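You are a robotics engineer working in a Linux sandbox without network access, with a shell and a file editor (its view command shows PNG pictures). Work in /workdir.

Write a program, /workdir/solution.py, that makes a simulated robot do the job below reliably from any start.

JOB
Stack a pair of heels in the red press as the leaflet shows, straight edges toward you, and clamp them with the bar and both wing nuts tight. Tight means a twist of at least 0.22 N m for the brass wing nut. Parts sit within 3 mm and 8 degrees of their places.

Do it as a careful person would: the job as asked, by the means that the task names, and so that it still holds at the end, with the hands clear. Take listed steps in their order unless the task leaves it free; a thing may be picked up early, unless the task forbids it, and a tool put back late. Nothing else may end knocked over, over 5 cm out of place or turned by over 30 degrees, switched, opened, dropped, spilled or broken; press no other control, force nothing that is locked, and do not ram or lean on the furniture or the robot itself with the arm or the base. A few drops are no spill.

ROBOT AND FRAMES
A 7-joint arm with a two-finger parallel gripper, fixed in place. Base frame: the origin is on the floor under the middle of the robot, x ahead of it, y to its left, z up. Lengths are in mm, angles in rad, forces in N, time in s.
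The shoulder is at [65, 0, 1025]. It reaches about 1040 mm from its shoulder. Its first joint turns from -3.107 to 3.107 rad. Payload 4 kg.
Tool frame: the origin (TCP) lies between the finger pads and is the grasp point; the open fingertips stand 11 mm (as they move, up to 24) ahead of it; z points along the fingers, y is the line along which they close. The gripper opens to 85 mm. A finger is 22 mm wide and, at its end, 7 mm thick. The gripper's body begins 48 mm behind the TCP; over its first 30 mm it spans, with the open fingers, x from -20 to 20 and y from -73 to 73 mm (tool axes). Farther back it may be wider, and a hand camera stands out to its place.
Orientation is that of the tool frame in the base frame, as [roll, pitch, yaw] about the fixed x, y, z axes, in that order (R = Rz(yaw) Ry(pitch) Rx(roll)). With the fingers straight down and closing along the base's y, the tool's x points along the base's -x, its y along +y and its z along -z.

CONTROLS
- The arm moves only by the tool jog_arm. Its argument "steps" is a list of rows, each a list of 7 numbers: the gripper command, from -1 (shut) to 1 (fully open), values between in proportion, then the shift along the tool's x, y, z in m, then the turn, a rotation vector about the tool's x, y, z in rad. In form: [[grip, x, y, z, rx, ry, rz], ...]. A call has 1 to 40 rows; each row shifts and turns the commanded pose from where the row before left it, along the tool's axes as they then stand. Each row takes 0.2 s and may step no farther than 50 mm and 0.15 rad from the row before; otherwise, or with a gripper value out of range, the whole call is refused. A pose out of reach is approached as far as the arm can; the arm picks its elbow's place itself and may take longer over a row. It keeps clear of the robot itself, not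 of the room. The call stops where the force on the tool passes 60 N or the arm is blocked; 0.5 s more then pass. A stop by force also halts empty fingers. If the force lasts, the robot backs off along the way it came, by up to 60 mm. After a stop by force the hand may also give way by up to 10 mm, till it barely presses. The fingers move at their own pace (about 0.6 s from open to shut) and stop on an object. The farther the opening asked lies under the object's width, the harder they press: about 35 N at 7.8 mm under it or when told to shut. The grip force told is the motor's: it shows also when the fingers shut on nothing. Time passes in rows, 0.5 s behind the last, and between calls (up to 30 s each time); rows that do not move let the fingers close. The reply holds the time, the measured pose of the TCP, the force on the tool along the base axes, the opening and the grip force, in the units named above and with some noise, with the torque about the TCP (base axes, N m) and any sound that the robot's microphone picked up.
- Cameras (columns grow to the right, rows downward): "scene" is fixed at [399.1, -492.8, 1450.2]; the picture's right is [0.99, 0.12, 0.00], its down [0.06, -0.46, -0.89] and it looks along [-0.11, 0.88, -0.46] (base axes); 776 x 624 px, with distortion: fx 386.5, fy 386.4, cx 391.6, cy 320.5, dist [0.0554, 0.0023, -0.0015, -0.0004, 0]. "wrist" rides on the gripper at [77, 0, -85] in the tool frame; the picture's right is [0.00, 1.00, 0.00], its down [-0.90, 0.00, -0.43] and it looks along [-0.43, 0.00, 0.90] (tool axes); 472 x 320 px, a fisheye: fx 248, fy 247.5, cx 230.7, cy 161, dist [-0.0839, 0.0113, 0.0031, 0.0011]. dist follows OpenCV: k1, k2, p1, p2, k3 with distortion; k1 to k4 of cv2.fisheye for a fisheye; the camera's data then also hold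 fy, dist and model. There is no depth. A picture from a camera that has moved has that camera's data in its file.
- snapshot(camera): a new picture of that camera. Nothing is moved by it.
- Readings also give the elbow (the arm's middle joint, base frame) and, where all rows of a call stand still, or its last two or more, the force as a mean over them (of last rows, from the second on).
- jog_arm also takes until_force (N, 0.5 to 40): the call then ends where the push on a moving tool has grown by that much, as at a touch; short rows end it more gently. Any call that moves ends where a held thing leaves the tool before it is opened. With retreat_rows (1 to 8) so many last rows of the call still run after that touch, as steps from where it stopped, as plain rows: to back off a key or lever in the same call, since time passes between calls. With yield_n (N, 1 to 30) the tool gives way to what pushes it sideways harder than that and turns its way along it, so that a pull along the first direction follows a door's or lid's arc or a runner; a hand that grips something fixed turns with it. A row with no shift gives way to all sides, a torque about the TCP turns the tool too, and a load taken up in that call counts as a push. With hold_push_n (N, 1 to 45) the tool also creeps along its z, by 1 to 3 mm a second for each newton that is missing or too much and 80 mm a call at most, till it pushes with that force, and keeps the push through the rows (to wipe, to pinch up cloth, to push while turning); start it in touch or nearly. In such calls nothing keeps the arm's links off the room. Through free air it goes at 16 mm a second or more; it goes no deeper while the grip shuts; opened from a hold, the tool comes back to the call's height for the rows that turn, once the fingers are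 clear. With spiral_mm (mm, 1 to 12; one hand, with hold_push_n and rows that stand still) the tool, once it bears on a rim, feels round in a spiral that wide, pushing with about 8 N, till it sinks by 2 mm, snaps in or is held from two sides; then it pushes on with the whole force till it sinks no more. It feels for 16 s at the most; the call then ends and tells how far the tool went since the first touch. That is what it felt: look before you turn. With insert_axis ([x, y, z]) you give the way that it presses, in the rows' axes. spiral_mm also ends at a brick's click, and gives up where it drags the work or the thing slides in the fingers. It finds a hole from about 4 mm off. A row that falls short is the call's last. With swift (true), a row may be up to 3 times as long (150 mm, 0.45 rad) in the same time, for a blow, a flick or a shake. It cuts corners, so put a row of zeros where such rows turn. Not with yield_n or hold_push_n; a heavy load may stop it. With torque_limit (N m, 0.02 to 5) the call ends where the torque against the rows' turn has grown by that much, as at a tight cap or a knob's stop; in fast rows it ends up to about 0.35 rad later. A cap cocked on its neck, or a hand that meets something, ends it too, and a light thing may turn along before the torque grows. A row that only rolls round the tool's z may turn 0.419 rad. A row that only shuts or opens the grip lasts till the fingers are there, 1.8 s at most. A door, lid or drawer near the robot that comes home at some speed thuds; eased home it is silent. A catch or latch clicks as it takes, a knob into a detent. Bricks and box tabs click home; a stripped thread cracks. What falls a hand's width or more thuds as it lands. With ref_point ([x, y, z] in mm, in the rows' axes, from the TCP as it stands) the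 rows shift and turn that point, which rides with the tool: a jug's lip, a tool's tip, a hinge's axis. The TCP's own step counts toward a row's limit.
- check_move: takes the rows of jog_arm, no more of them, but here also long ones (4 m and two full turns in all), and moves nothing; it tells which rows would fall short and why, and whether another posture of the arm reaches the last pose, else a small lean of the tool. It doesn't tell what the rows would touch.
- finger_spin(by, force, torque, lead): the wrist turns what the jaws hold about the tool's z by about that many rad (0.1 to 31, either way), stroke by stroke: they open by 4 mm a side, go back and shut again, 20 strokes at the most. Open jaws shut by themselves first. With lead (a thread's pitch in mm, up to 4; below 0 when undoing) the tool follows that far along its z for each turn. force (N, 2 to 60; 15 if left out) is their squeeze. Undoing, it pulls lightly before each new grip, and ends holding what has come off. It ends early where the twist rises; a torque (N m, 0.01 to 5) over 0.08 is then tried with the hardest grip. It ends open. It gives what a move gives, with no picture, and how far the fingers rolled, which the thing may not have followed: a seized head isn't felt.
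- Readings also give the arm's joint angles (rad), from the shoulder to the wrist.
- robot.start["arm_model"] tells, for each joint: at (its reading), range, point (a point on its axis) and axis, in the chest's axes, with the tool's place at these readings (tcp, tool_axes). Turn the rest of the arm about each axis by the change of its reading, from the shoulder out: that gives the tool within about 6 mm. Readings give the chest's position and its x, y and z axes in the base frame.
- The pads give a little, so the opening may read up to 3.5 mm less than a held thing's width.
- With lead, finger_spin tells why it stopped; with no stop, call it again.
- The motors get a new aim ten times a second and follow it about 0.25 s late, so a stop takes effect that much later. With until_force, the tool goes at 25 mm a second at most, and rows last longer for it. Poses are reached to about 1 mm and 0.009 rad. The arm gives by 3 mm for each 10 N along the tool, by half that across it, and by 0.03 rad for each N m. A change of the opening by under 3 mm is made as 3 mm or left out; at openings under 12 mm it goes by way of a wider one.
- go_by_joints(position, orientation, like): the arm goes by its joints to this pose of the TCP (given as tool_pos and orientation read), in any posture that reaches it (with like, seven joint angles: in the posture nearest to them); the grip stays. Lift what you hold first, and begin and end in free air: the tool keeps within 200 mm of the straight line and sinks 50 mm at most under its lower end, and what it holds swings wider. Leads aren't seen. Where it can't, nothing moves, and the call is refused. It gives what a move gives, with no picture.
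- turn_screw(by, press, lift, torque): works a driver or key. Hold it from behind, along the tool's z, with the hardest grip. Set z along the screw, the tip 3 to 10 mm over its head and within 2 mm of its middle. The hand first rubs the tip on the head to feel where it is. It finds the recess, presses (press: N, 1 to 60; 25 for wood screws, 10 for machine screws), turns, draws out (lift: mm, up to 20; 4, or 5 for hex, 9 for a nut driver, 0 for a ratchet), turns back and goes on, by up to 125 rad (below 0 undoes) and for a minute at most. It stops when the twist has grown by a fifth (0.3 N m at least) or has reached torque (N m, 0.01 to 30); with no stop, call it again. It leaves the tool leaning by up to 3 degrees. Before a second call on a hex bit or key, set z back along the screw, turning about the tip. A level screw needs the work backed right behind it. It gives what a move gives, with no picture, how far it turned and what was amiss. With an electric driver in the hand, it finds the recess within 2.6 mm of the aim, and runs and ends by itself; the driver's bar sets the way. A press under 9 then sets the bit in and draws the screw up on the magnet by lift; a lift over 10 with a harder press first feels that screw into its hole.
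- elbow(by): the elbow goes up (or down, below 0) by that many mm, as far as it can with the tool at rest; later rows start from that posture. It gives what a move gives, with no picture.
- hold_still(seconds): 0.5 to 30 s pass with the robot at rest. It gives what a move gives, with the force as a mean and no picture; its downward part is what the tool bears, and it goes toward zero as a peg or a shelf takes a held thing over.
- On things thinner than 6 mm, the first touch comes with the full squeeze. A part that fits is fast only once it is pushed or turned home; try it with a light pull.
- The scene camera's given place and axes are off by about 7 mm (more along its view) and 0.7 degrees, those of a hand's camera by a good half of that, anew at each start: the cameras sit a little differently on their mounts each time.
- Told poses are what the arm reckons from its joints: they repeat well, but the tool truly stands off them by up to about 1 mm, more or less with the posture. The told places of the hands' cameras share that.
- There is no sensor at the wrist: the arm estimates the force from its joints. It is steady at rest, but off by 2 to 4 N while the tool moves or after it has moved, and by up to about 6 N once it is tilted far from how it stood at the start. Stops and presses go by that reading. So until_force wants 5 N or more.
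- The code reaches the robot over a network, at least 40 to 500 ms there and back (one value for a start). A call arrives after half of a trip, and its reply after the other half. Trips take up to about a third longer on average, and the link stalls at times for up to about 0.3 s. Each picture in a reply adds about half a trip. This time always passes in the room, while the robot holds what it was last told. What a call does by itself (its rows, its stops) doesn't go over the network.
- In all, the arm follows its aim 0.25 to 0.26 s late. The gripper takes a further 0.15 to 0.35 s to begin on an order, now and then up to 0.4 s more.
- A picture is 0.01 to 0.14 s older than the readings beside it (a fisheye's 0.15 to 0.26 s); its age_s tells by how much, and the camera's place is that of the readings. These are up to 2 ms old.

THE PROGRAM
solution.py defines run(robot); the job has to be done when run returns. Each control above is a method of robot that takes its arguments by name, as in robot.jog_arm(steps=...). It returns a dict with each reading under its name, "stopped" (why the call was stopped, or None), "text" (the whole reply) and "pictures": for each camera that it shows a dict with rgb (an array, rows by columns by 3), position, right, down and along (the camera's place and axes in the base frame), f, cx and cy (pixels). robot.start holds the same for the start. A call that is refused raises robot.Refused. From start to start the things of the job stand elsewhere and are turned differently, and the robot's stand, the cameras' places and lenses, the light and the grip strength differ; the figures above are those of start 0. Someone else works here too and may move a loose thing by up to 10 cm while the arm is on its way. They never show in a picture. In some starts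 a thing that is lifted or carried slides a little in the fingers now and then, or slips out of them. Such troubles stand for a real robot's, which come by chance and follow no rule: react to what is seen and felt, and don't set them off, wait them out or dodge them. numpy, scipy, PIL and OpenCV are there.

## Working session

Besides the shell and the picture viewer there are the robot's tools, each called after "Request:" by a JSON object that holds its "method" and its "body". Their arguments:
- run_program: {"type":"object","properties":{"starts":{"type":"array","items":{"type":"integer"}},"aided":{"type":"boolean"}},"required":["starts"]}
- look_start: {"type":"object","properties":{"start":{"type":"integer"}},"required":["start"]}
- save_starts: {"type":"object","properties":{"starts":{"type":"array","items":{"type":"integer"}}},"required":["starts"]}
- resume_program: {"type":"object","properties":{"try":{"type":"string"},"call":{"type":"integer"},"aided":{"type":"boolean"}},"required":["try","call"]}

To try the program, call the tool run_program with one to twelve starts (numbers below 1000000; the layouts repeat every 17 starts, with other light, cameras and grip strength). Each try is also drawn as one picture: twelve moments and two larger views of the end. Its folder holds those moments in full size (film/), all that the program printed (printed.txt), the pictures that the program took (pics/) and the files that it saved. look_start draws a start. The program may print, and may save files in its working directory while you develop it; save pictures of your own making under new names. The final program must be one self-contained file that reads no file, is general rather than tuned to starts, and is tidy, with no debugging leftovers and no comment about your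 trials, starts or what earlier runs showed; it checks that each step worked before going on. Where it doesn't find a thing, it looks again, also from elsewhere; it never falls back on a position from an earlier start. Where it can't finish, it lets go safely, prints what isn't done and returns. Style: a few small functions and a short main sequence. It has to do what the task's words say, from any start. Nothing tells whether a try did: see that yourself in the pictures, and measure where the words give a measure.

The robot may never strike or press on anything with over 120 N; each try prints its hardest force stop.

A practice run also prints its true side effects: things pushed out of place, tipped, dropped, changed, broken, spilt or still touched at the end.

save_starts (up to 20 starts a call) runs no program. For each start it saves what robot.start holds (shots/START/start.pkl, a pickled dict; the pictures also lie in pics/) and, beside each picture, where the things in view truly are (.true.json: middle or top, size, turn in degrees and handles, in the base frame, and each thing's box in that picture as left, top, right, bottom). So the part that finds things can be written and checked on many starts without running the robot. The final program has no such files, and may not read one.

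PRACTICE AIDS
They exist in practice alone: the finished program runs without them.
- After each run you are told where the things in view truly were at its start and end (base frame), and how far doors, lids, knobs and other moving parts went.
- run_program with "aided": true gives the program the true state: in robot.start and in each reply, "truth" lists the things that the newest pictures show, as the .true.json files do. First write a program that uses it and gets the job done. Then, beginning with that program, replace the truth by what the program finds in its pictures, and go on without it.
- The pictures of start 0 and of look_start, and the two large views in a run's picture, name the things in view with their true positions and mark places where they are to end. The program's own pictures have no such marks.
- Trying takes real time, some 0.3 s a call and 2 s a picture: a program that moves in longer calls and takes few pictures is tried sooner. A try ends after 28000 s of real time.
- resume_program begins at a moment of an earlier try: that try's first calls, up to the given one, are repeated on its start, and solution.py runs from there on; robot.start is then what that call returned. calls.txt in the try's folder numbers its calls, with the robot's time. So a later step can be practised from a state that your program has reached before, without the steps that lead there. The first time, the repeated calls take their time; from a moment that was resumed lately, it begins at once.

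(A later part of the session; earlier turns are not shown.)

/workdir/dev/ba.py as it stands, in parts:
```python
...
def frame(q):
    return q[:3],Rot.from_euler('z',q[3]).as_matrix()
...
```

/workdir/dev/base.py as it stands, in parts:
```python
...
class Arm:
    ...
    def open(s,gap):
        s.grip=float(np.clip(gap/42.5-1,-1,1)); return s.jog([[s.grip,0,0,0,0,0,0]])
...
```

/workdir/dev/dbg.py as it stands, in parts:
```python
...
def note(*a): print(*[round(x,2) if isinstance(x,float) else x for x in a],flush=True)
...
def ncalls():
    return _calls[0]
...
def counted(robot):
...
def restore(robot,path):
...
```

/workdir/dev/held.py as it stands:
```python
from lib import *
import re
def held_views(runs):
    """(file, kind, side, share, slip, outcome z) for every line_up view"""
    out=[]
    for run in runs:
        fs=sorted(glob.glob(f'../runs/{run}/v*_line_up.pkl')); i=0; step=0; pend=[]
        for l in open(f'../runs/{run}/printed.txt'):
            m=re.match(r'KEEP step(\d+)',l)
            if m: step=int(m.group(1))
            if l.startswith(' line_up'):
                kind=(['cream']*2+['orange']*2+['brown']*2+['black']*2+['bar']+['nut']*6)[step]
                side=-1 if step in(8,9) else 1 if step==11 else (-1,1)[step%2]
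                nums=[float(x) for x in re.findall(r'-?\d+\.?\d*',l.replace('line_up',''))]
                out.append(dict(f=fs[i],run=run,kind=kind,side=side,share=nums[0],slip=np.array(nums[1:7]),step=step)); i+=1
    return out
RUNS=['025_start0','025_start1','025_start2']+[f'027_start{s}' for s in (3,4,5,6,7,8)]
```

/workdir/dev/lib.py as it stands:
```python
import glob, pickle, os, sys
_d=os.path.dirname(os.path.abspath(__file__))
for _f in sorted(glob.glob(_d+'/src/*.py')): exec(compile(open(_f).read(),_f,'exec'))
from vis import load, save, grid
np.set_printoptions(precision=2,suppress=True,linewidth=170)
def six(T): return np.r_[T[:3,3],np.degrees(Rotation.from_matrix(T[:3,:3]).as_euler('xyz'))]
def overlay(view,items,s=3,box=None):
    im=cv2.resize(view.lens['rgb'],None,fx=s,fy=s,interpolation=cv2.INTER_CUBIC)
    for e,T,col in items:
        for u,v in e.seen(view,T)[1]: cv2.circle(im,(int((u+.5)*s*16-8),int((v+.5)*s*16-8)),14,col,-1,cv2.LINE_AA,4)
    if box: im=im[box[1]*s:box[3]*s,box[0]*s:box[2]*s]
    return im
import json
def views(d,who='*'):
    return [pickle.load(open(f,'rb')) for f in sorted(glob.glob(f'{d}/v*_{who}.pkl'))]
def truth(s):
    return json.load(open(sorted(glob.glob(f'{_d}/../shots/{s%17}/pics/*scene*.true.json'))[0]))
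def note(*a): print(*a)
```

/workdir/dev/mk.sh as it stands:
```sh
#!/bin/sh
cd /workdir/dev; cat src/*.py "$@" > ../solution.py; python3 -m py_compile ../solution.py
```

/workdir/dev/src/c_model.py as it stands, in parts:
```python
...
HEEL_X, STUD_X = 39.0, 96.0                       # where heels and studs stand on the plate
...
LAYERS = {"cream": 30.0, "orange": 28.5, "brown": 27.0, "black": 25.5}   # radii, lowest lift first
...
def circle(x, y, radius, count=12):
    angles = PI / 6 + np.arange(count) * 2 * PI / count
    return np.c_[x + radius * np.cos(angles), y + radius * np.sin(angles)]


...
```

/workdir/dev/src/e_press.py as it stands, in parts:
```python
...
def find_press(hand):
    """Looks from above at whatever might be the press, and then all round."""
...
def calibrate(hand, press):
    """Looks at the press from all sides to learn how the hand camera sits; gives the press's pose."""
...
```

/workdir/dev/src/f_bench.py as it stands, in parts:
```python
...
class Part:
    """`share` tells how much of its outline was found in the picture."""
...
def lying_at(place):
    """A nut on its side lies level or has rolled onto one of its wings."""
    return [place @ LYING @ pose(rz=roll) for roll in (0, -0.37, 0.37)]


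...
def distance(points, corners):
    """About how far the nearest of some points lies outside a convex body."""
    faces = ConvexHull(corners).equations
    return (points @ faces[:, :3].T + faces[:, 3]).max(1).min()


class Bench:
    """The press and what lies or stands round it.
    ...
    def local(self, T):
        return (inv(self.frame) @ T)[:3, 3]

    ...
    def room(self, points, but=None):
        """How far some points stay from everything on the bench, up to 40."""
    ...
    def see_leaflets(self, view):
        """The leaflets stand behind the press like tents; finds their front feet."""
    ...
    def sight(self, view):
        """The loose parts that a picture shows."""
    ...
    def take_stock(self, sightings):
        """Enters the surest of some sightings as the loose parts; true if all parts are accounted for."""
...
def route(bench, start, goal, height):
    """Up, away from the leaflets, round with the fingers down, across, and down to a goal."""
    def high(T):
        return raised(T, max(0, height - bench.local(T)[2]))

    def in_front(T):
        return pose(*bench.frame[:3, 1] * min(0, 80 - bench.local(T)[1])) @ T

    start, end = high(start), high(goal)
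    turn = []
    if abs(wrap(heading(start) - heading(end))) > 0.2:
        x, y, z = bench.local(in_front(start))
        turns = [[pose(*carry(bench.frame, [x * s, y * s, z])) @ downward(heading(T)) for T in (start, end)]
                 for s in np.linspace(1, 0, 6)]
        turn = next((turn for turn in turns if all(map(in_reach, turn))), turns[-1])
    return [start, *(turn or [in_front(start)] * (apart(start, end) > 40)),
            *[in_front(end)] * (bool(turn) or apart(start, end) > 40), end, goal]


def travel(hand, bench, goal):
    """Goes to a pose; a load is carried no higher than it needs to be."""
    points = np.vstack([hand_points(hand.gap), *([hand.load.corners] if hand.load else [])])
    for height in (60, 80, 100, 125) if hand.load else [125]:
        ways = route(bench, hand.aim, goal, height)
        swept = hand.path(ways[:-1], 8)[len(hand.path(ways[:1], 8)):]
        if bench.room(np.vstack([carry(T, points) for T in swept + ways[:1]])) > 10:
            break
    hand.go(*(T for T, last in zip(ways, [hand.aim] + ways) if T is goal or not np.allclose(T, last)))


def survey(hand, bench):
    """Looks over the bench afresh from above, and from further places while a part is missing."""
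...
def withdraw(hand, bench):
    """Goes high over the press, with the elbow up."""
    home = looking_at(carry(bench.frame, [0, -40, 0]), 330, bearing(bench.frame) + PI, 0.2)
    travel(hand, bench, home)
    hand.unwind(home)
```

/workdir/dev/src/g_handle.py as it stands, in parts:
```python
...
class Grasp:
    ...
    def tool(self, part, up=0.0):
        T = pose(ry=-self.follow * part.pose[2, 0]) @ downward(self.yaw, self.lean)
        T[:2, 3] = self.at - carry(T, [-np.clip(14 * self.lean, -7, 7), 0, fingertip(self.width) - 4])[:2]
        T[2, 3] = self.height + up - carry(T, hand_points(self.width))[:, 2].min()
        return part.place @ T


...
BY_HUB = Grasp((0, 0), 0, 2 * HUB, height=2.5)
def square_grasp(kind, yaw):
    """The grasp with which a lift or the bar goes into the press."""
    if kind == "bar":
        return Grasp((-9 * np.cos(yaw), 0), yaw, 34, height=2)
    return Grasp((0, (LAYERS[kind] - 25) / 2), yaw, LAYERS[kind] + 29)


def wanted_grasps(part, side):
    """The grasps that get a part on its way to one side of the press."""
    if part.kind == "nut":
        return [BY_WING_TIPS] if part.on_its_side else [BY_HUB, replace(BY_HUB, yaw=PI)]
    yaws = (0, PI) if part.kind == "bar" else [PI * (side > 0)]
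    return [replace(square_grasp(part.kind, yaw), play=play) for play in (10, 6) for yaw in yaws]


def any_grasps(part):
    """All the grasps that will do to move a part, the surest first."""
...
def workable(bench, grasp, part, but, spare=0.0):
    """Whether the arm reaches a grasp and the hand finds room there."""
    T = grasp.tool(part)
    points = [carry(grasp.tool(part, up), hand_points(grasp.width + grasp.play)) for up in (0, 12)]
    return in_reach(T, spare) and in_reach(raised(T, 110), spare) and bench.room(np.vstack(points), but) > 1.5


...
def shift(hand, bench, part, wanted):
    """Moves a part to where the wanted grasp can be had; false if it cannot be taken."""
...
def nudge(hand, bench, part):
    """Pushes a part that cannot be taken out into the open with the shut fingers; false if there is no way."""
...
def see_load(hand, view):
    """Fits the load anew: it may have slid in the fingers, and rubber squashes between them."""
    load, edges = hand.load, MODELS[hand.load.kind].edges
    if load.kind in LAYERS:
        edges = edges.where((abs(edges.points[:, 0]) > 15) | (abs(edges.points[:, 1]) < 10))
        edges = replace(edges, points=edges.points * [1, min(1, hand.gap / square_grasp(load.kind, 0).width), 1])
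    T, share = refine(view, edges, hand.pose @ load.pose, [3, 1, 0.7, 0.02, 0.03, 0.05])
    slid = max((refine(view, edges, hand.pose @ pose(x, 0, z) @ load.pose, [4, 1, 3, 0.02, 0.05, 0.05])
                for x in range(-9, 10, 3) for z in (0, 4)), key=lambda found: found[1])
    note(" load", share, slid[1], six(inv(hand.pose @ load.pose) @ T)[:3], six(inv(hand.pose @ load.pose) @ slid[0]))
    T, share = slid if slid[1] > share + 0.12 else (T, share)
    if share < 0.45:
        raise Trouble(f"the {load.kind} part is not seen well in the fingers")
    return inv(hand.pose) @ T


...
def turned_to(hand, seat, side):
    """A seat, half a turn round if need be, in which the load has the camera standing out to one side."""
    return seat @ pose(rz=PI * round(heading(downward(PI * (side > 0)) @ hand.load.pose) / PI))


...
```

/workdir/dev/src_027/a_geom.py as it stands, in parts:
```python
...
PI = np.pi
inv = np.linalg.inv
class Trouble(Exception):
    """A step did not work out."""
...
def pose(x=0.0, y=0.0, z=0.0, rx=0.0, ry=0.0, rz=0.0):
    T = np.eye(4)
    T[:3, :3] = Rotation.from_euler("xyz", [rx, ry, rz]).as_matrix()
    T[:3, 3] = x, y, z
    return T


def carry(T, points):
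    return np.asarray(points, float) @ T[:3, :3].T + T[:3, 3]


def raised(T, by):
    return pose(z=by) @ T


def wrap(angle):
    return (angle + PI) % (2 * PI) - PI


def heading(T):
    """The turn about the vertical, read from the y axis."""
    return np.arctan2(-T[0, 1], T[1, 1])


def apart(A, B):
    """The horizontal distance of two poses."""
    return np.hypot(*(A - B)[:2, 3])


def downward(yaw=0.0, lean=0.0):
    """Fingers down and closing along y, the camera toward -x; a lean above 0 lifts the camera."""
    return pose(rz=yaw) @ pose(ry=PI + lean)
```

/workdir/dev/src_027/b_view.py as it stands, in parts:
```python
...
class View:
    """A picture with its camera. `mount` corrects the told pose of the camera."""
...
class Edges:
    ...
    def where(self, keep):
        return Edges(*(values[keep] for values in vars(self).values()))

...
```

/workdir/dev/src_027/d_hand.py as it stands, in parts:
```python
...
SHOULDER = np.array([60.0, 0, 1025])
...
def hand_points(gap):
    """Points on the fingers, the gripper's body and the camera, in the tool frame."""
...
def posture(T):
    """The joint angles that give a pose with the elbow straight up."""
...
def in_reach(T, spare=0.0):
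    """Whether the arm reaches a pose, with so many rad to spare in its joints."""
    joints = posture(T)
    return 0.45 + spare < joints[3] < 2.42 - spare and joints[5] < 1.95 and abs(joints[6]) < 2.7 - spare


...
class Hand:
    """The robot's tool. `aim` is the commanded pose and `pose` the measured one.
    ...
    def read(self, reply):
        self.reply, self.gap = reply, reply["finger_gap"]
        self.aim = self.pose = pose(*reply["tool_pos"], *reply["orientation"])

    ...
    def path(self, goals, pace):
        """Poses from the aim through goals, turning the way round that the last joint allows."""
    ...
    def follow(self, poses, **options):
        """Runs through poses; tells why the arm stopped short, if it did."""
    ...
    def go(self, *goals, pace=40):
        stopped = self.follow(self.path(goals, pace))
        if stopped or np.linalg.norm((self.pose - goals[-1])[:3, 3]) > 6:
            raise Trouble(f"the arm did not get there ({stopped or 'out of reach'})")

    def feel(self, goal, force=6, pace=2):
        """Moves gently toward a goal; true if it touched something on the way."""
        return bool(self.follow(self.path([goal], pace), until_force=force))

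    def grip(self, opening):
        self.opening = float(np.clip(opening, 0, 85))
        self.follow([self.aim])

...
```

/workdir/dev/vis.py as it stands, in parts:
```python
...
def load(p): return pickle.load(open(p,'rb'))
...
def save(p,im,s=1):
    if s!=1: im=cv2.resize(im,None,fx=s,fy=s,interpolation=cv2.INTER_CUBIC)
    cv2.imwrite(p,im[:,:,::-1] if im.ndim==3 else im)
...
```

```bash
cd /workdir/dev && python3 - <<'E'
p='src/g_handle.py'; s=open(p).read()
s=s.replace('''    if load.kind in LAYERS:
        edges = edges.where((abs(edges.points[:, 0]) > 15) | (abs(edges.points[:, 1]) < 10))
        edges = replace(edges, points=edges.points * [1, min(1, hand.gap / square_grasp(load.kind, 0).width), 1])
''','''    if load.kind != "nut":
        x, y, _ = carry(load.pose, edges.points).T
        edges = edges.where((x > -45) & ((abs(x) > 15) | (abs(y) < 12)))
        edges = replace(edges, points=edges.points * [1, min(1, hand.gap / square_grasp(load.kind, 0).width), 1])
''')
open(p,'w').write(s)
E
cat > t20.py <<'E'
from held import *
import lib
class H: pass
log=[]
lib.note=lambda *a: log.append(a)
by={}
for h in held_views(RUNS):
    v=load(h['f']); view=View(v['pic'],v['offset'],v['mount']); kind=h['kind']
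    if kind=='nut': nominal=inv(BY_HUB.tool(Part(kind,np.eye(4))))
    else: nominal=inv(square_grasp(kind,PI*(h['side']>0)).tool(Part(kind,np.eye(4))))
    nominal=pose(z=0.6,y=0.3)@nominal
    if kind=='bar' and h['run']=='025_start0': nominal=pose(12)@nominal
    hand=H(); hand.pose=v['pose']; hand.gap=v['gap']; hand.load=Part(kind,nominal)
    try: see_load(hand,view)
    except Trouble as e: pass
    _,a,b,t,w=log[-1]; by.setdefault(kind,[]).append(a)
    if b>a+0.09: print(h['run'],os.path.basename(h['f'])[:4],kind,round(a,2),round(b,2),t,w)
for k,a in by.items(): print(k,len(a),np.quantile(a,[0,.1,.5,.9]))
E
python3 t20.py
```

```text
025_start0 v068 bar 0.72 0.85 [0.01 0.24 0.03] [ 5.65  0.22  0.39 -0.02  0.36 -0.2 ]
025_start2 v069 nut 0.78 0.89 [ 0.56 -0.26 -0.37] [ 2.59 -0.34 -2.76  0.36 -1.27 -0.29]
027_start3 v024 cream 0.85 0.98 [-1.    0.82  0.97] [ 0.01  0.84  2.29 -0.15 -0.33  0.11]
027_start3 v025 cream 0.85 0.98 [-0.97  0.9   0.98] [-0.18  0.89  2.03 -0.13 -0.01  0.14]
027_start3 v087 nut 0.84 0.94 [ 0.35 -1.03  0.09] [-0.12 -0.9   0.7   0.67  0.24 -0.7 ]
027_start4 v024 cream 0.42 0.98 [1.47 0.5  0.  ] [ 4.29 -0.07 -1.75 -0.24 -0.06 -0.66]
027_start4 v038 orange 0.17 0.95 [-0.65  0.14  0.1 ] [-3.95  0.34 -2.47 -0.24 -1.09  0.71]
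027_start4 v045 orange 0.42 0.97 [-0.48  0.96 -0.  ] [-2.86  0.43 -1.38 -0.38 -0.23  0.79]
027_start4 v046 orange 0.4 0.93 [-0.68  0.89  0.04] [-3.29  0.3  -1.45 -0.39 -0.36  0.76]
027_start4 v049 orange 0.65 0.97 [-1.21  0.   -0.46] [-3.76 -0.25 -3.42 -0.13 -1.32  0.57]
027_start4 v050 orange 0.65 0.95 [-1.23 -0.06 -0.45] [-4.05 -0.33 -3.7  -0.24 -0.83  0.58]
027_start4 v051 orange 0.65 0.95 [-0.97  0.09 -0.42] [-4.   -0.01 -3.89 -0.15 -0.9   0.22]
027_start4 v052 orange 0.65 0.92 [-1.64  0.   -0.78] [-3.85  0.02 -3.63  0.09 -1.02  0.56]
027_start4 v079 black 0.38 0.88 [-1.66  0.74  0.13] [-6.46  0.06 -3.49  0.14 -1.17  1.23]
027_start6 v026 orange 0.85 1.0 [0.88 0.05 0.82] [-0.22  0.06  2.29 -0.01  0.    0.21]
027_start6 v030 orange 0.88 0.98 [-0.65  0.56  0.73] [ 0.25  0.47  1.95 -0.05 -0.34 -0.17]
027_start6 v034 brown 0.81 0.97 [1.77 0.28 0.7 ] [ 0.98  0.32  1.72 -0.11 -0.    0.71]
027_start8 v031 cream 0.63 0.92 [ 0.51  0.64 -0.62] [-2.16  0.6  -3.91 -0.22 -0.64  0.32]
027_start8 v032 cream 0.67 0.95 [-0.01  0.8  -0.8 ] [-2.34  0.73 -3.72 -0.29 -0.46  0.34]
027_start8 v033 cream 0.52 0.98 [-1.47  0.5  -0.43] [-2.05  0.52 -3.83 -0.33 -3.77  0.38]
027_start8 v034 cream 0.57 0.95 [-0.01  0.44 -1.01] [-1.76  0.24 -3.39 -0.43 -3.73  0.44]
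027_start8 v039 orange 0.87 0.97 [-1.69  0.32 -0.9 ] [-0.75  0.34 -2.2  -0.2   0.12  0.36]
cream 41 [0.42 0.67 0.95 1.  ]
orange 40 [0.17 0.65 0.93 0.98]
brown 33 [0.81 0.9  0.95 0.98]
black 29 [0.38 0.84 0.89 0.95]
bar 23 [0.64 0.69 0.72 0.78]
nut 33 [0.64 0.7  0.78 0.85]
```

```bash
cd /workdir/dev && sed -i 's/if slid\[1\] > share + 0.12/if slid[1] > share + 0.2/' src/g_handle.py && cat > t21.py <<'E'
from lib import *
import lib,time
def bench_from(run,state,ns,fallen):
    d=pickle.load(open(f'../runs/{run}/state_{state}.pkl','rb')); b=Bench(d['press']); b.placed=[Part(*p) for p in d['placed']]; b.fallen=set(fallen); S=[]
    for i,n in enumerate(ns):
        v=load(glob.glob(f'../runs/{run}/v{n:03d}*.pkl')[0]); view=View(v['pic'],v['offset'],v['mount'])
        if i in (1,2): b.see_leaflets(view)
        S+=b.sight(view); ok=b.take_stock(S)
    return b,ok
def why(b,g,part):
    T=g.tool(part); pts=np.vstack([carry(g.tool(part,up),hand_points(g.width+g.play)) for up in (0,12)])
    return in_reach(T),in_reach(raised(T,110)),round(float(b.room(pts,part)),1),posture(T)[3:].round(2)
if __name__=='__main__':
  for run,state,ns,kind in (('027_start5','trouble124',(24,25,26,27),'cream'),('027_start8','trouble301',(58,59,60,61),'black'),('027_start8','trouble301',(62,63,64,65,66),'black')):
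    b,ok=bench_from(run,state,ns,[kind]); print(run,ok,[(six(inv(b.frame)@p.pose).round().tolist(),round(float(p.share),2)) for p in b.loose if p.kind==kind])
    for part in [p for p in b.loose if p.kind==kind and b.local(p.pose)[1]>140]:
        gs=any_grasps(part); print([(round(g.yaw,2),g.lean,g.play) for g in gs if workable(b,g,part,part)])
        if '-v' in sys.argv:
          for g in gs:
            if g.play==5: print(round(g.yaw,2),g.lean,why(b,g,part))
E
python3 t21.py
```

```text
027_start5 True [([273.0, 239.0, 0.0, 0.0, 0.0, 174.0], 0.81)]
[(np.float64(2.37), 0.8, 10), (np.float64(2.37), 0.8, 5), (np.float64(2.37), 1.0, 10), (np.float64(2.37), 1.0, 5)]
027_start8 True [([61.0, 162.0, 10.0, -9.0, -19.0, 102.0], 1.0), ([-222.0, -26.0, -0.0, 0.0, 0.0, 178.0], 1.0)]
[(3.14, 0, 10), (1.57, 0, 10), (4.71, 0, 10), (np.float64(-0.69), 0, 10), (np.float64(2.45), 0, 10), (np.float64(3.83), 0, 10), (3.14, 0, 5), (1.57, 0, 5), (4.71, 0, 5), (np.float64(-0.69), 0, 5), (np.float64(2.45), 0, 5), (np.float64(3.83), 0, 5), (4.71, 0.3, 10), (np.float64(-0.69), 0.3, 10), (4.71, 0.3, 5), (np.float64(-0.69), 0.3, 5), (1.57, -0.3, 10), (4.71, -0.3, 10), (np.float64(2.45), -0.3, 10), (np.float64(0.69), -0.3, 10), (1.57, -0.3, 5), (4.71, -0.3, 5), (np.float64(2.45), -0.3, 5), (np.float64(0.69), -0.3, 5)]
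027_start8 True [([61.0, 162.0, 10.0, -11.0, -19.0, 102.0], 1.0), ([-222.0, -26.0, -0.0, 0.0, 0.0, 178.0], 0.99)]
[(3.14, 0, 10), (1.57, 0, 10), (4.71, 0, 10), (np.float64(-0.69), 0, 10), (np.float64(2.45), 0, 10), (np.float64(3.83), 0, 10), (3.14, 0, 5), (1.57, 0, 5), (4.71, 0, 5), (np.float64(-0.69), 0, 5), (np.float64(2.45), 0, 5), (np.float64(3.83), 0, 5), (3.14, 0.3, 10), (4.71, 0.3, 10), (np.float64(-0.69), 0.3, 10), (3.14, 0.3, 5), (4.71, 0.3, 5), (np.float64(-0.69), 0.3, 5), (1.57, -0.3, 10), (4.71, -0.3, 10), (np.float64(2.45), -0.3, 10), (np.float64(0.69), -0.3, 10), (1.57, -0.3, 5), (4.71, -0.3, 5), (np.float64(2.45), -0.3, 5), (np.float64(0.69), -0.3, 5)]
```

```bash
cd /workdir/dev && cat > t22.py <<'E'
from t21 import *
import lib
from held import RUNS
class Done(Exception): pass
def stop(*a,**k): raise Done()
lib.take=stop; lib.travel=stop; lib.note=lambda *a:None
class H: pass
rng=np.random.default_rng(int(sys.argv[2])); kindsel=sys.argv[1]; N=int(sys.argv[3])
im=np.full((600,900,3),255,np.uint8); px=lambda x,y:(int(x+500),int(350-y)); tot={}
for run in RUNS:
    d=pickle.load(open(f'../runs/{run}/state_step0.pkl','rb')); b=Bench(d['press'])
    for f in sorted(glob.glob(f'../runs/{run}/v*_survey.pkl'))[1:3]:
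        v=load(f); b.see_leaflets(View(v['pic'],v['offset'],v['mount']))
    allp=[Part(*p) for p in d['loose']]
    keep=[p for p in allp if {'cream':True,'nut':p.kind=='nut','bar':p.kind in('nut','bar')}[kindsel]]
    if kindsel!='cream':
        b.placed=[Part(k,b.press@pose(s*HEEL_X,0,8*i)) for i,k in enumerate(LAYERS) for s in (-1,1)]+([Part('bar',b.press@pose(z=32))] if kindsel=='nut' else [])
    n=0; t=time.time()
    while n<N:
        old=rng.choice([p for p in keep if p.kind==kindsel]); b.loose=[p for p in keep if p is not old]
        r=rng.uniform(30,110); a=rng.uniform(0,7); x,y=b.local(old.place)[:2]+[r*np.cos(a),r*np.sin(a)]
        place=b.frame@pose(x,y,rz=rng.uniform(-PI,PI))
        part=Part(kindsel,lying_at(place)[rng.integers(3)] if kindsel=='nut' else place)
        if not(-440<x<340 and -205<y<320) or b.room(np.vstack([part.corners,part.middle])+[0,0,2])<2 or any(distance(o.corners,part.corners)<1 for o in b.loose): continue
        b.loose.append(part); n+=1; res='none'
        try:
            w=wanted_grasps(part,1)
            if any(workable(b,g,part,part) for g in w): res='direct'
            else:
                res='shift'; shift(H(),b,part,w[0]); res='nudge'; nudge(H(),b,part); res='none'
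        except Done: pass
        tot[res]=tot.get(res,0)+1
        cv2.circle(im,px(x,y),4,{'direct':(0,200,0),'shift':(0,0,255),'nudge':(255,160,0),'none':(255,0,0)}[res],-1)
        if res in('none','nudge'): print(run,res,round(x),round(y),round(np.degrees(heading(inv(b.frame)@place))),'r',round(np.hypot(*(place[:2,3]-SHOULDER[:2]))))
cv2.rectangle(im,px(-125,50),px(125,-50),(0,0,0)); cv2.rectangle(im,px(-210,370),px(210,180),(0,0,0)); cv2.rectangle(im,px(-700,370),px(-335,180),(0,0,0))
print(tot); save(f'/tmp/mc_{kindsel}.png',im)
E
(time python3 t22.py cream 0 50) > /tmp/mc1.txt 2>&1 & (time python3 t22.py nut 0 40; python3 t22.py bar 0 15) > /tmp/mc2.txt 2>&1; wait; cat /tmp/mc1.txt /tmp/mc2.txt
```

```text
{'direct': 285, 'shift': 165}

real	1m44.807s
user	1m28.824s
sys	0m0.576s
027_start4 nudge -3 -69 39 r 407
027_start6 none -92 160 -169 r 636
{'direct': 221, 'shift': 137, 'nudge': 1, 'none': 1}

real	1m19.105s
user	1m5.849s
sys	0m0.437s
{'direct': 135}
```

```bash
cd /workdir/dev && cat > src/i_main.py <<'E'


# ---------------------------------------------------------------- the job

SIDES = (-1, 1)
STEPS = ([(stack, kind, side) for kind in LAYERS for side in SIDES] + [(stack, "bar", -1)]
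         + [(step, side) for side in SIDES for step in (start_nut, run_down)] + [(tighten, side) for side in SIDES])


def clear_hand(hand, bench):
    """Puts back what is still in the fingers and gets the hand out of the way."""
    hand.follow([hand.aim] * 3)
    if hand.load and hand.gap > 2:
        travel(hand, bench, raised(hand.taken_at, 20))
        hand.feel(raised(hand.taken_at, -10), force=5)
    hand.load = None
    hand.grip(max(hand.gap + 10, 30))
    withdraw(hand, bench)


def insist(step, hand, bench, *details):
    """Does a step; after a trouble it frees the hand, looks over the bench anew and tries again."""
    for troubles in range(8):
        try:
            if troubles:
                clear_hand(hand, bench)
                survey(hand, bench)
            elif abs(hand.reply["joint angles"][2]) > 0.6:
                withdraw(hand, bench)
            return step(hand, bench, *details)
        except (Trouble, hand.robot.Refused) as trouble:
            print(f"{step.__name__} {details}: {trouble}")
            bench.fallen = {details[0] if step is stack else "nut"}
            keep(f"trouble{ncalls()}", hand, bench)
    clear_hand(hand, bench)
    raise Trouble("a step failed again and again")


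def run(robot):
    hand, to_do = Hand(counted(robot)), list(STEPS)
    try:
        bench = Bench(calibrate(hand, find_press(hand)))
        insist(survey, hand, bench)
        note([(p.kind, *bench.local(p.place)[:2].round().astype(int).tolist()) for p in bench.loose])
        while to_do:
            keep(f"step{len(STEPS) - len(to_do)}", hand, bench)
            insist(to_do[0][0], hand, bench, *to_do[0][1:])
            to_do.pop(0)
        withdraw(hand, bench)
        print("Done: both heels are stacked and clamped.")
    except (Trouble, robot.Refused) as trouble:
        print(f"Stopped, as {trouble}. Not done:", [(step.__name__, *details) for step, *details in to_do])
E
cat > e20.py <<'E'

def run(robot):
    hand,bench=restore(robot,'027_start5/state_trouble92')
    bench.fallen={'cream'}
    clear_hand(hand,bench); survey(hand,bench)
    note([(p.kind, *bench.local(p.place)[:2].round().astype(int).tolist()) for p in bench.loose])
    insist(stack,hand,bench,'cream',1)
    keep('step2',hand,bench)
    # deliberate misses, to try the spiral
    _lu=line_up
    for side,off in ((-1,(3,0)),(1,(-2.2,2.2))):
        def lu(hand,bench,seat,top):
            t=_lu(hand,bench,seat,top); hand.go(pose(*bench.frame[:3,:2]@off)@hand.aim); return t
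        globals()['line_up']=lu
        insist(stack,hand,bench,'orange',side)
    withdraw(hand,bench)
E
./mk.sh dbg.py e20.py
```

```text
(no output)
```

Request:
{"method": "resume_program", "body": {"try": "027_start5", "call": 92}}

```text
start 5: the program crashed; ended at 199 s after 8 calls; force stops 0; side effects: none; picture: runs/028_start5/film.png
truly, at the start (base frame, mm): cream heel lift middle [166.0, 583.0, 744.0], turned 99.0 degrees; cream heel lift middle [610.0, 354.0, 744.0], turned 126.0 degrees; orange heel lift middle [344.0, 233.0, 744.0], turned -98.0 degrees; orange heel lift middle [82.0, 701.0, 744.0], turned -179.0 degrees; brown heel lift middle [25.0, 545.0, 744.0], turned -143.0 degrees; brown heel lift middle [420.0, 295.0, 744.0], turned 64.0 degrees; black top piece middle [471.0, 212.0, 744.0], turned -51.0 degrees; black top piece middle [213.0, 755.0, 744.0], turned -119.0 degrees; press bar middle [186.0, 383.0, 746.0], turned 146.0 degrees; brass wing nut middle [459.0, 409.0, 748.0], turned -108.0 degrees; brass wing nut middle [272.0, 617.0, 748.0], turned 146.0 degrees; red lasting pin middle [-110.0, 736.0, 764.0], turned -45.0 degrees; red lasting pin middle [-85.0, 761.0, 764.0], turned -45.0 degrees; red lasting pin middle [-132.0, 759.0, 764.0], turned -45.0 degrees; red lasting pin middle [-107.0, 783.0, 764.0], turned -45.0 degrees
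truly, at the end (base frame, mm): cream heel lift middle [266.0, 469.0, 756.0], turned -45.0 degrees; cream heel lift middle [653.0, 414.0, 744.0], turned 129.0 degrees; orange heel lift middle [344.0, 233.0, 744.0], turned -98.0 degrees; orange heel lift middle [82.0, 701.0, 744.0], turned -179.0 degrees; brown heel lift middle [25.0, 545.0, 744.0], turned -143.0 degrees; brown heel lift middle [420.0, 295.0, 744.0], turned 64.0 degrees; black top piece middle [471.0, 212.0, 744.0], turned -51.0 degrees; black top piece middle [213.0, 755.0, 744.0], turned -119.0 degrees; press bar middle [186.0, 383.0, 746.0], turned 146.0 degrees; brass wing nut middle [459.0, 409.0, 748.0], turned -108.0 degrees; brass wing nut middle [272.0, 617.0, 748.0], turned 146.0 degrees; red lasting pin middle [-110.0, 736.0, 764.0], turned -45.0 degrees; red lasting pin middle [-85.0, 761.0, 764.0], turned -45.0 degrees; red lasting pin middle [-132.0, 759.0, 764.0], turned -45.0 degrees; red lasting pin middle [-107.0, 783.0, 764.0], turned -45.0 degrees; pin block middle [-93.0, 798.0, 750.0], turned -45.0 degrees
Traceback (most recent call last):
  File "solution.py", line 1290, in run
    clear_hand(hand,bench); survey(hand,bench)
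                            ~~~~~~^^^^^^^^^^^^
  File "solution.py", line 755, in survey
    travel(hand, bench, next(filter(in_reach, between(home, goal, 0, 15)[::-1]), home))
    ~~~~~~^^^^^^^^^^^^^^^^^^^^^^^^^^^^^^^^^^^^^^^^^^^^^^^^^^^^^^^^^^^^^^^^^^^^^^^^^^^^^
  File "solution.py", line 741, in travel
    ways = route(bench, hand.aim, goal, height)
  File "solution.py", line 733, in route
    return [start, *(turn or [in_front(start)] * (apart(start, end) > 40)),
                             ~~~~~~~~~~~~~~~~~~^~~~~~~~~~~~~~~~~~~~~~~~~~
TypeError: can't multiply sequence by non-int of type 'numpy.bool'
```

```bash
cd /workdir/dev && python3 - <<'E'
p='src/f_bench.py'; s=open(p).read()
old=s[s.index("    start, end = high(start), high(goal)"):s.index("def travel")]
s=s.replace(old,'''    start, end = high(start), high(goal)
    if abs(wrap(heading(start) - heading(end))) < 0.2:
        return [start, *([in_front(start), in_front(end)] if apart(start, end) > 40 else []), end, goal]
    x, y, z = bench.local(in_front(start))
    turns = [[pose(*carry(bench.frame, [x * s, y * s, z])) @ downward(heading(T)) for T in (start, end)]
             for s in np.linspace(1, 0, 6)]
    turn = next((turn for turn in turns if all(map(in_reach, turn))), turns[-1])
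    return [start, in_front(start), *turn, in_front(end), end, goal]


''')
open(p,'w').write(s)
E
cat > t23.py <<'E'
from t21 import *
import lib
from held import RUNS
rng=np.random.default_rng(0); hs=[]; bad=0; t=time.time()
for run in RUNS:
    d=pickle.load(open(f'../runs/{run}/state_step0.pkl','rb')); b=Bench(d['press']); b.loose=[Part(*p) for p in d['loose']]
    for f in sorted(glob.glob(f'../runs/{run}/v*_survey.pkl'))[1:3]:
        v=load(f); b.see_leaflets(View(v['pic'],v['offset'],v['mount']))
    for part in [p for p in b.loose if p.kind!='nut']:
        for side in (-1,1):
            g=next((g for g in wanted_grasps(part,side) if workable(b,g,part,part)),None)
            if not g: continue
            h=Hand.__new__(Hand); h.aim=h.pose=g.tool(part); h.gap=g.width; h.reply={'joint angles':posture(h.aim)}; h.load=Part(part.kind,inv(h.aim)@part.pose)
            def go(*ways):
                ps=h.path(ways,40); q=np.array([posture(T) for T in ps])
                hs.append((round(b.local(ways[0])[2]),len(ps),abs(np.unwrap(q[:,6])).max(),q[:,3].min(),q[:,3].max()))
            h.go=go; loose=b.loose; b.loose=[p for p in loose if p is not part]
            seat=turned_to(h,pose(side*HEEL_X*(part.kind!='bar'),0,0),side)
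            travel(h,b,raised(b.press@seat,(52 if part.kind=='bar' else 31)+25)@inv(h.load.pose)); b.loose=loose
hs=np.array(hs); print(len(hs),time.time()-t,np.unique(hs[:,0],return_counts=True),hs[:,1].mean(),hs[:,2].max(),hs[:,3].min(),hs[:,4].max())
E
python3 t23.py && ./mk.sh dbg.py e20.py
```

```text
122 12.185417175292969 (array([ 60.,  80., 100.]), array([32,  7, 83])) 24.65573770491803 2.6992569680007517 0.543028993872201 2.2502633855687604
```

```bash
cd /workdir/dev && ls src && wc -l src/*.py && cat mk.sh dbg.py e20.py
```

```text
a_geom.py
b_view.py
c_model.py
d_hand.py
e_press.py
f_bench.py
g_handle.py
h_nuts.py
i_main.py
   58 src/a_geom.py
  162 src/b_view.py
   77 src/c_model.py
  135 src/d_hand.py
   97 src/e_press.py
  238 src/f_bench.py
  297 src/g_handle.py
  125 src/h_nuts.py
   52 src/i_main.py
 1241 total
#!/bin/sh
cd /workdir/dev; cat src/*.py "$@" > ../solution.py; python3 -m py_compile ../solution.py

# ---- development only
import pickle
np.set_printoptions(precision=2,suppress=True,linewidth=170)
def six(T): return np.r_[T[:3,3],np.degrees(Rotation.from_matrix(T[:3,:3]).as_euler('xyz'))]
def rep(n,h):
    r=h.reply; print(n,r['t'],six(h.pose),'F',r['wrist_force'],r['torque'],'gap',r['finger_gap'],r['finger_force'],(r['stopped'] or '')[:70],[l for l in r['text'].split('\n') if 'ound' in l and 'stopped' not in l])
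_look=Hand.look; _n=[0]
def _lk(self):
    import sys
    v=_look(self); _n[0]+=1; who=sys._getframe(1).f_code.co_name
    pickle.dump(dict(pic=v.lens,offset=self.offset,mount=self.mount,pose=self.pose,gap=self.gap,t=self.reply['t'],who=who),open(f'v{_n[0]:03d}_{who}.pkl','wb'))
    return v
Hand.look=_lk
def note(*a): print(*[round(x,2) if isinstance(x,float) else x for x in a],flush=True)
def dump(name,**k): pickle.dump(k,open(name+'.pkl','wb'))
def ncalls():
    return _calls[0]
_calls=[0]
def counted(robot):
    class R:
        def __getattr__(self,k):
            f=getattr(robot,k)
            if k in('start','Refused'): return f
            def g(*a,**kw):
                _calls[0]+=1
                return f(*a,**kw)
            return g
    return R()
def keep(name,hand,bench):
    note('KEEP',name,ncalls(),hand.reply['t'])
    dump('state_'+name,mount=hand.mount,offset=hand.offset,opening=hand.opening,aim=hand.aim,press=bench.press,paper=bench.paper_from,leaflets=bench.leaflets,
         loose=[(p.kind,p.pose) for p in bench.loose],placed=[(p.kind,p.pose) for p in bench.placed],calls=ncalls(),load=hand.load and (hand.load.kind,hand.load.pose),taken_at=hand.taken_at,fallen=bench.fallen)
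def restore(robot,path):
    d=pickle.load(open('/workdir/runs/'+path+'.pkl','rb'))
    hand=Hand.__new__(Hand); hand.robot=counted(robot); hand.load=Part(*d['load']) if d.get('load') else None; hand.taken_at=d.get('taken_at'); hand.read(robot.start); _calls[0]=d.get('calls',0)
    hand.mount,hand.offset,hand.opening=d['mount'],d['offset'],d['opening']
    if 'aim' in d: hand.aim=d['aim']
    bench=Bench(d['press'])
    if 'paper' in d: bench.paper_from,bench.leaflets=d['paper'],d['leaflets']
    bench.loose=[Part(*p) for p in d['loose']]; bench.placed=[Part(*p) for p in d['placed']]
    bench.fallen=d.get('fallen',set())
    return hand,bench

def run(robot):
    hand,bench=restore(robot,'027_start5/state_trouble92')
    bench.fallen={'cream'}
    clear_hand(hand,bench); survey(hand,bench)
    note([(p.kind, *bench.local(p.place)[:2].round().astype(int).tolist()) for p in bench.loose])
    insist(stack,hand,bench,'cream',1)
    keep('step2',hand,bench)
    # deliberate misses, to try the spiral
    _lu=line_up
    for side,off in ((-1,(3,0)),(1,(-2.2,2.2))):
        def lu(hand,bench,seat,top):
            t=_lu(hand,bench,seat,top); hand.go(pose(*bench.frame[:3,:2]@off)@hand.aim); return t
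        globals()['line_up']=lu
        insist(stack,hand,bench,'orange',side)
    withdraw(hand,bench)
```

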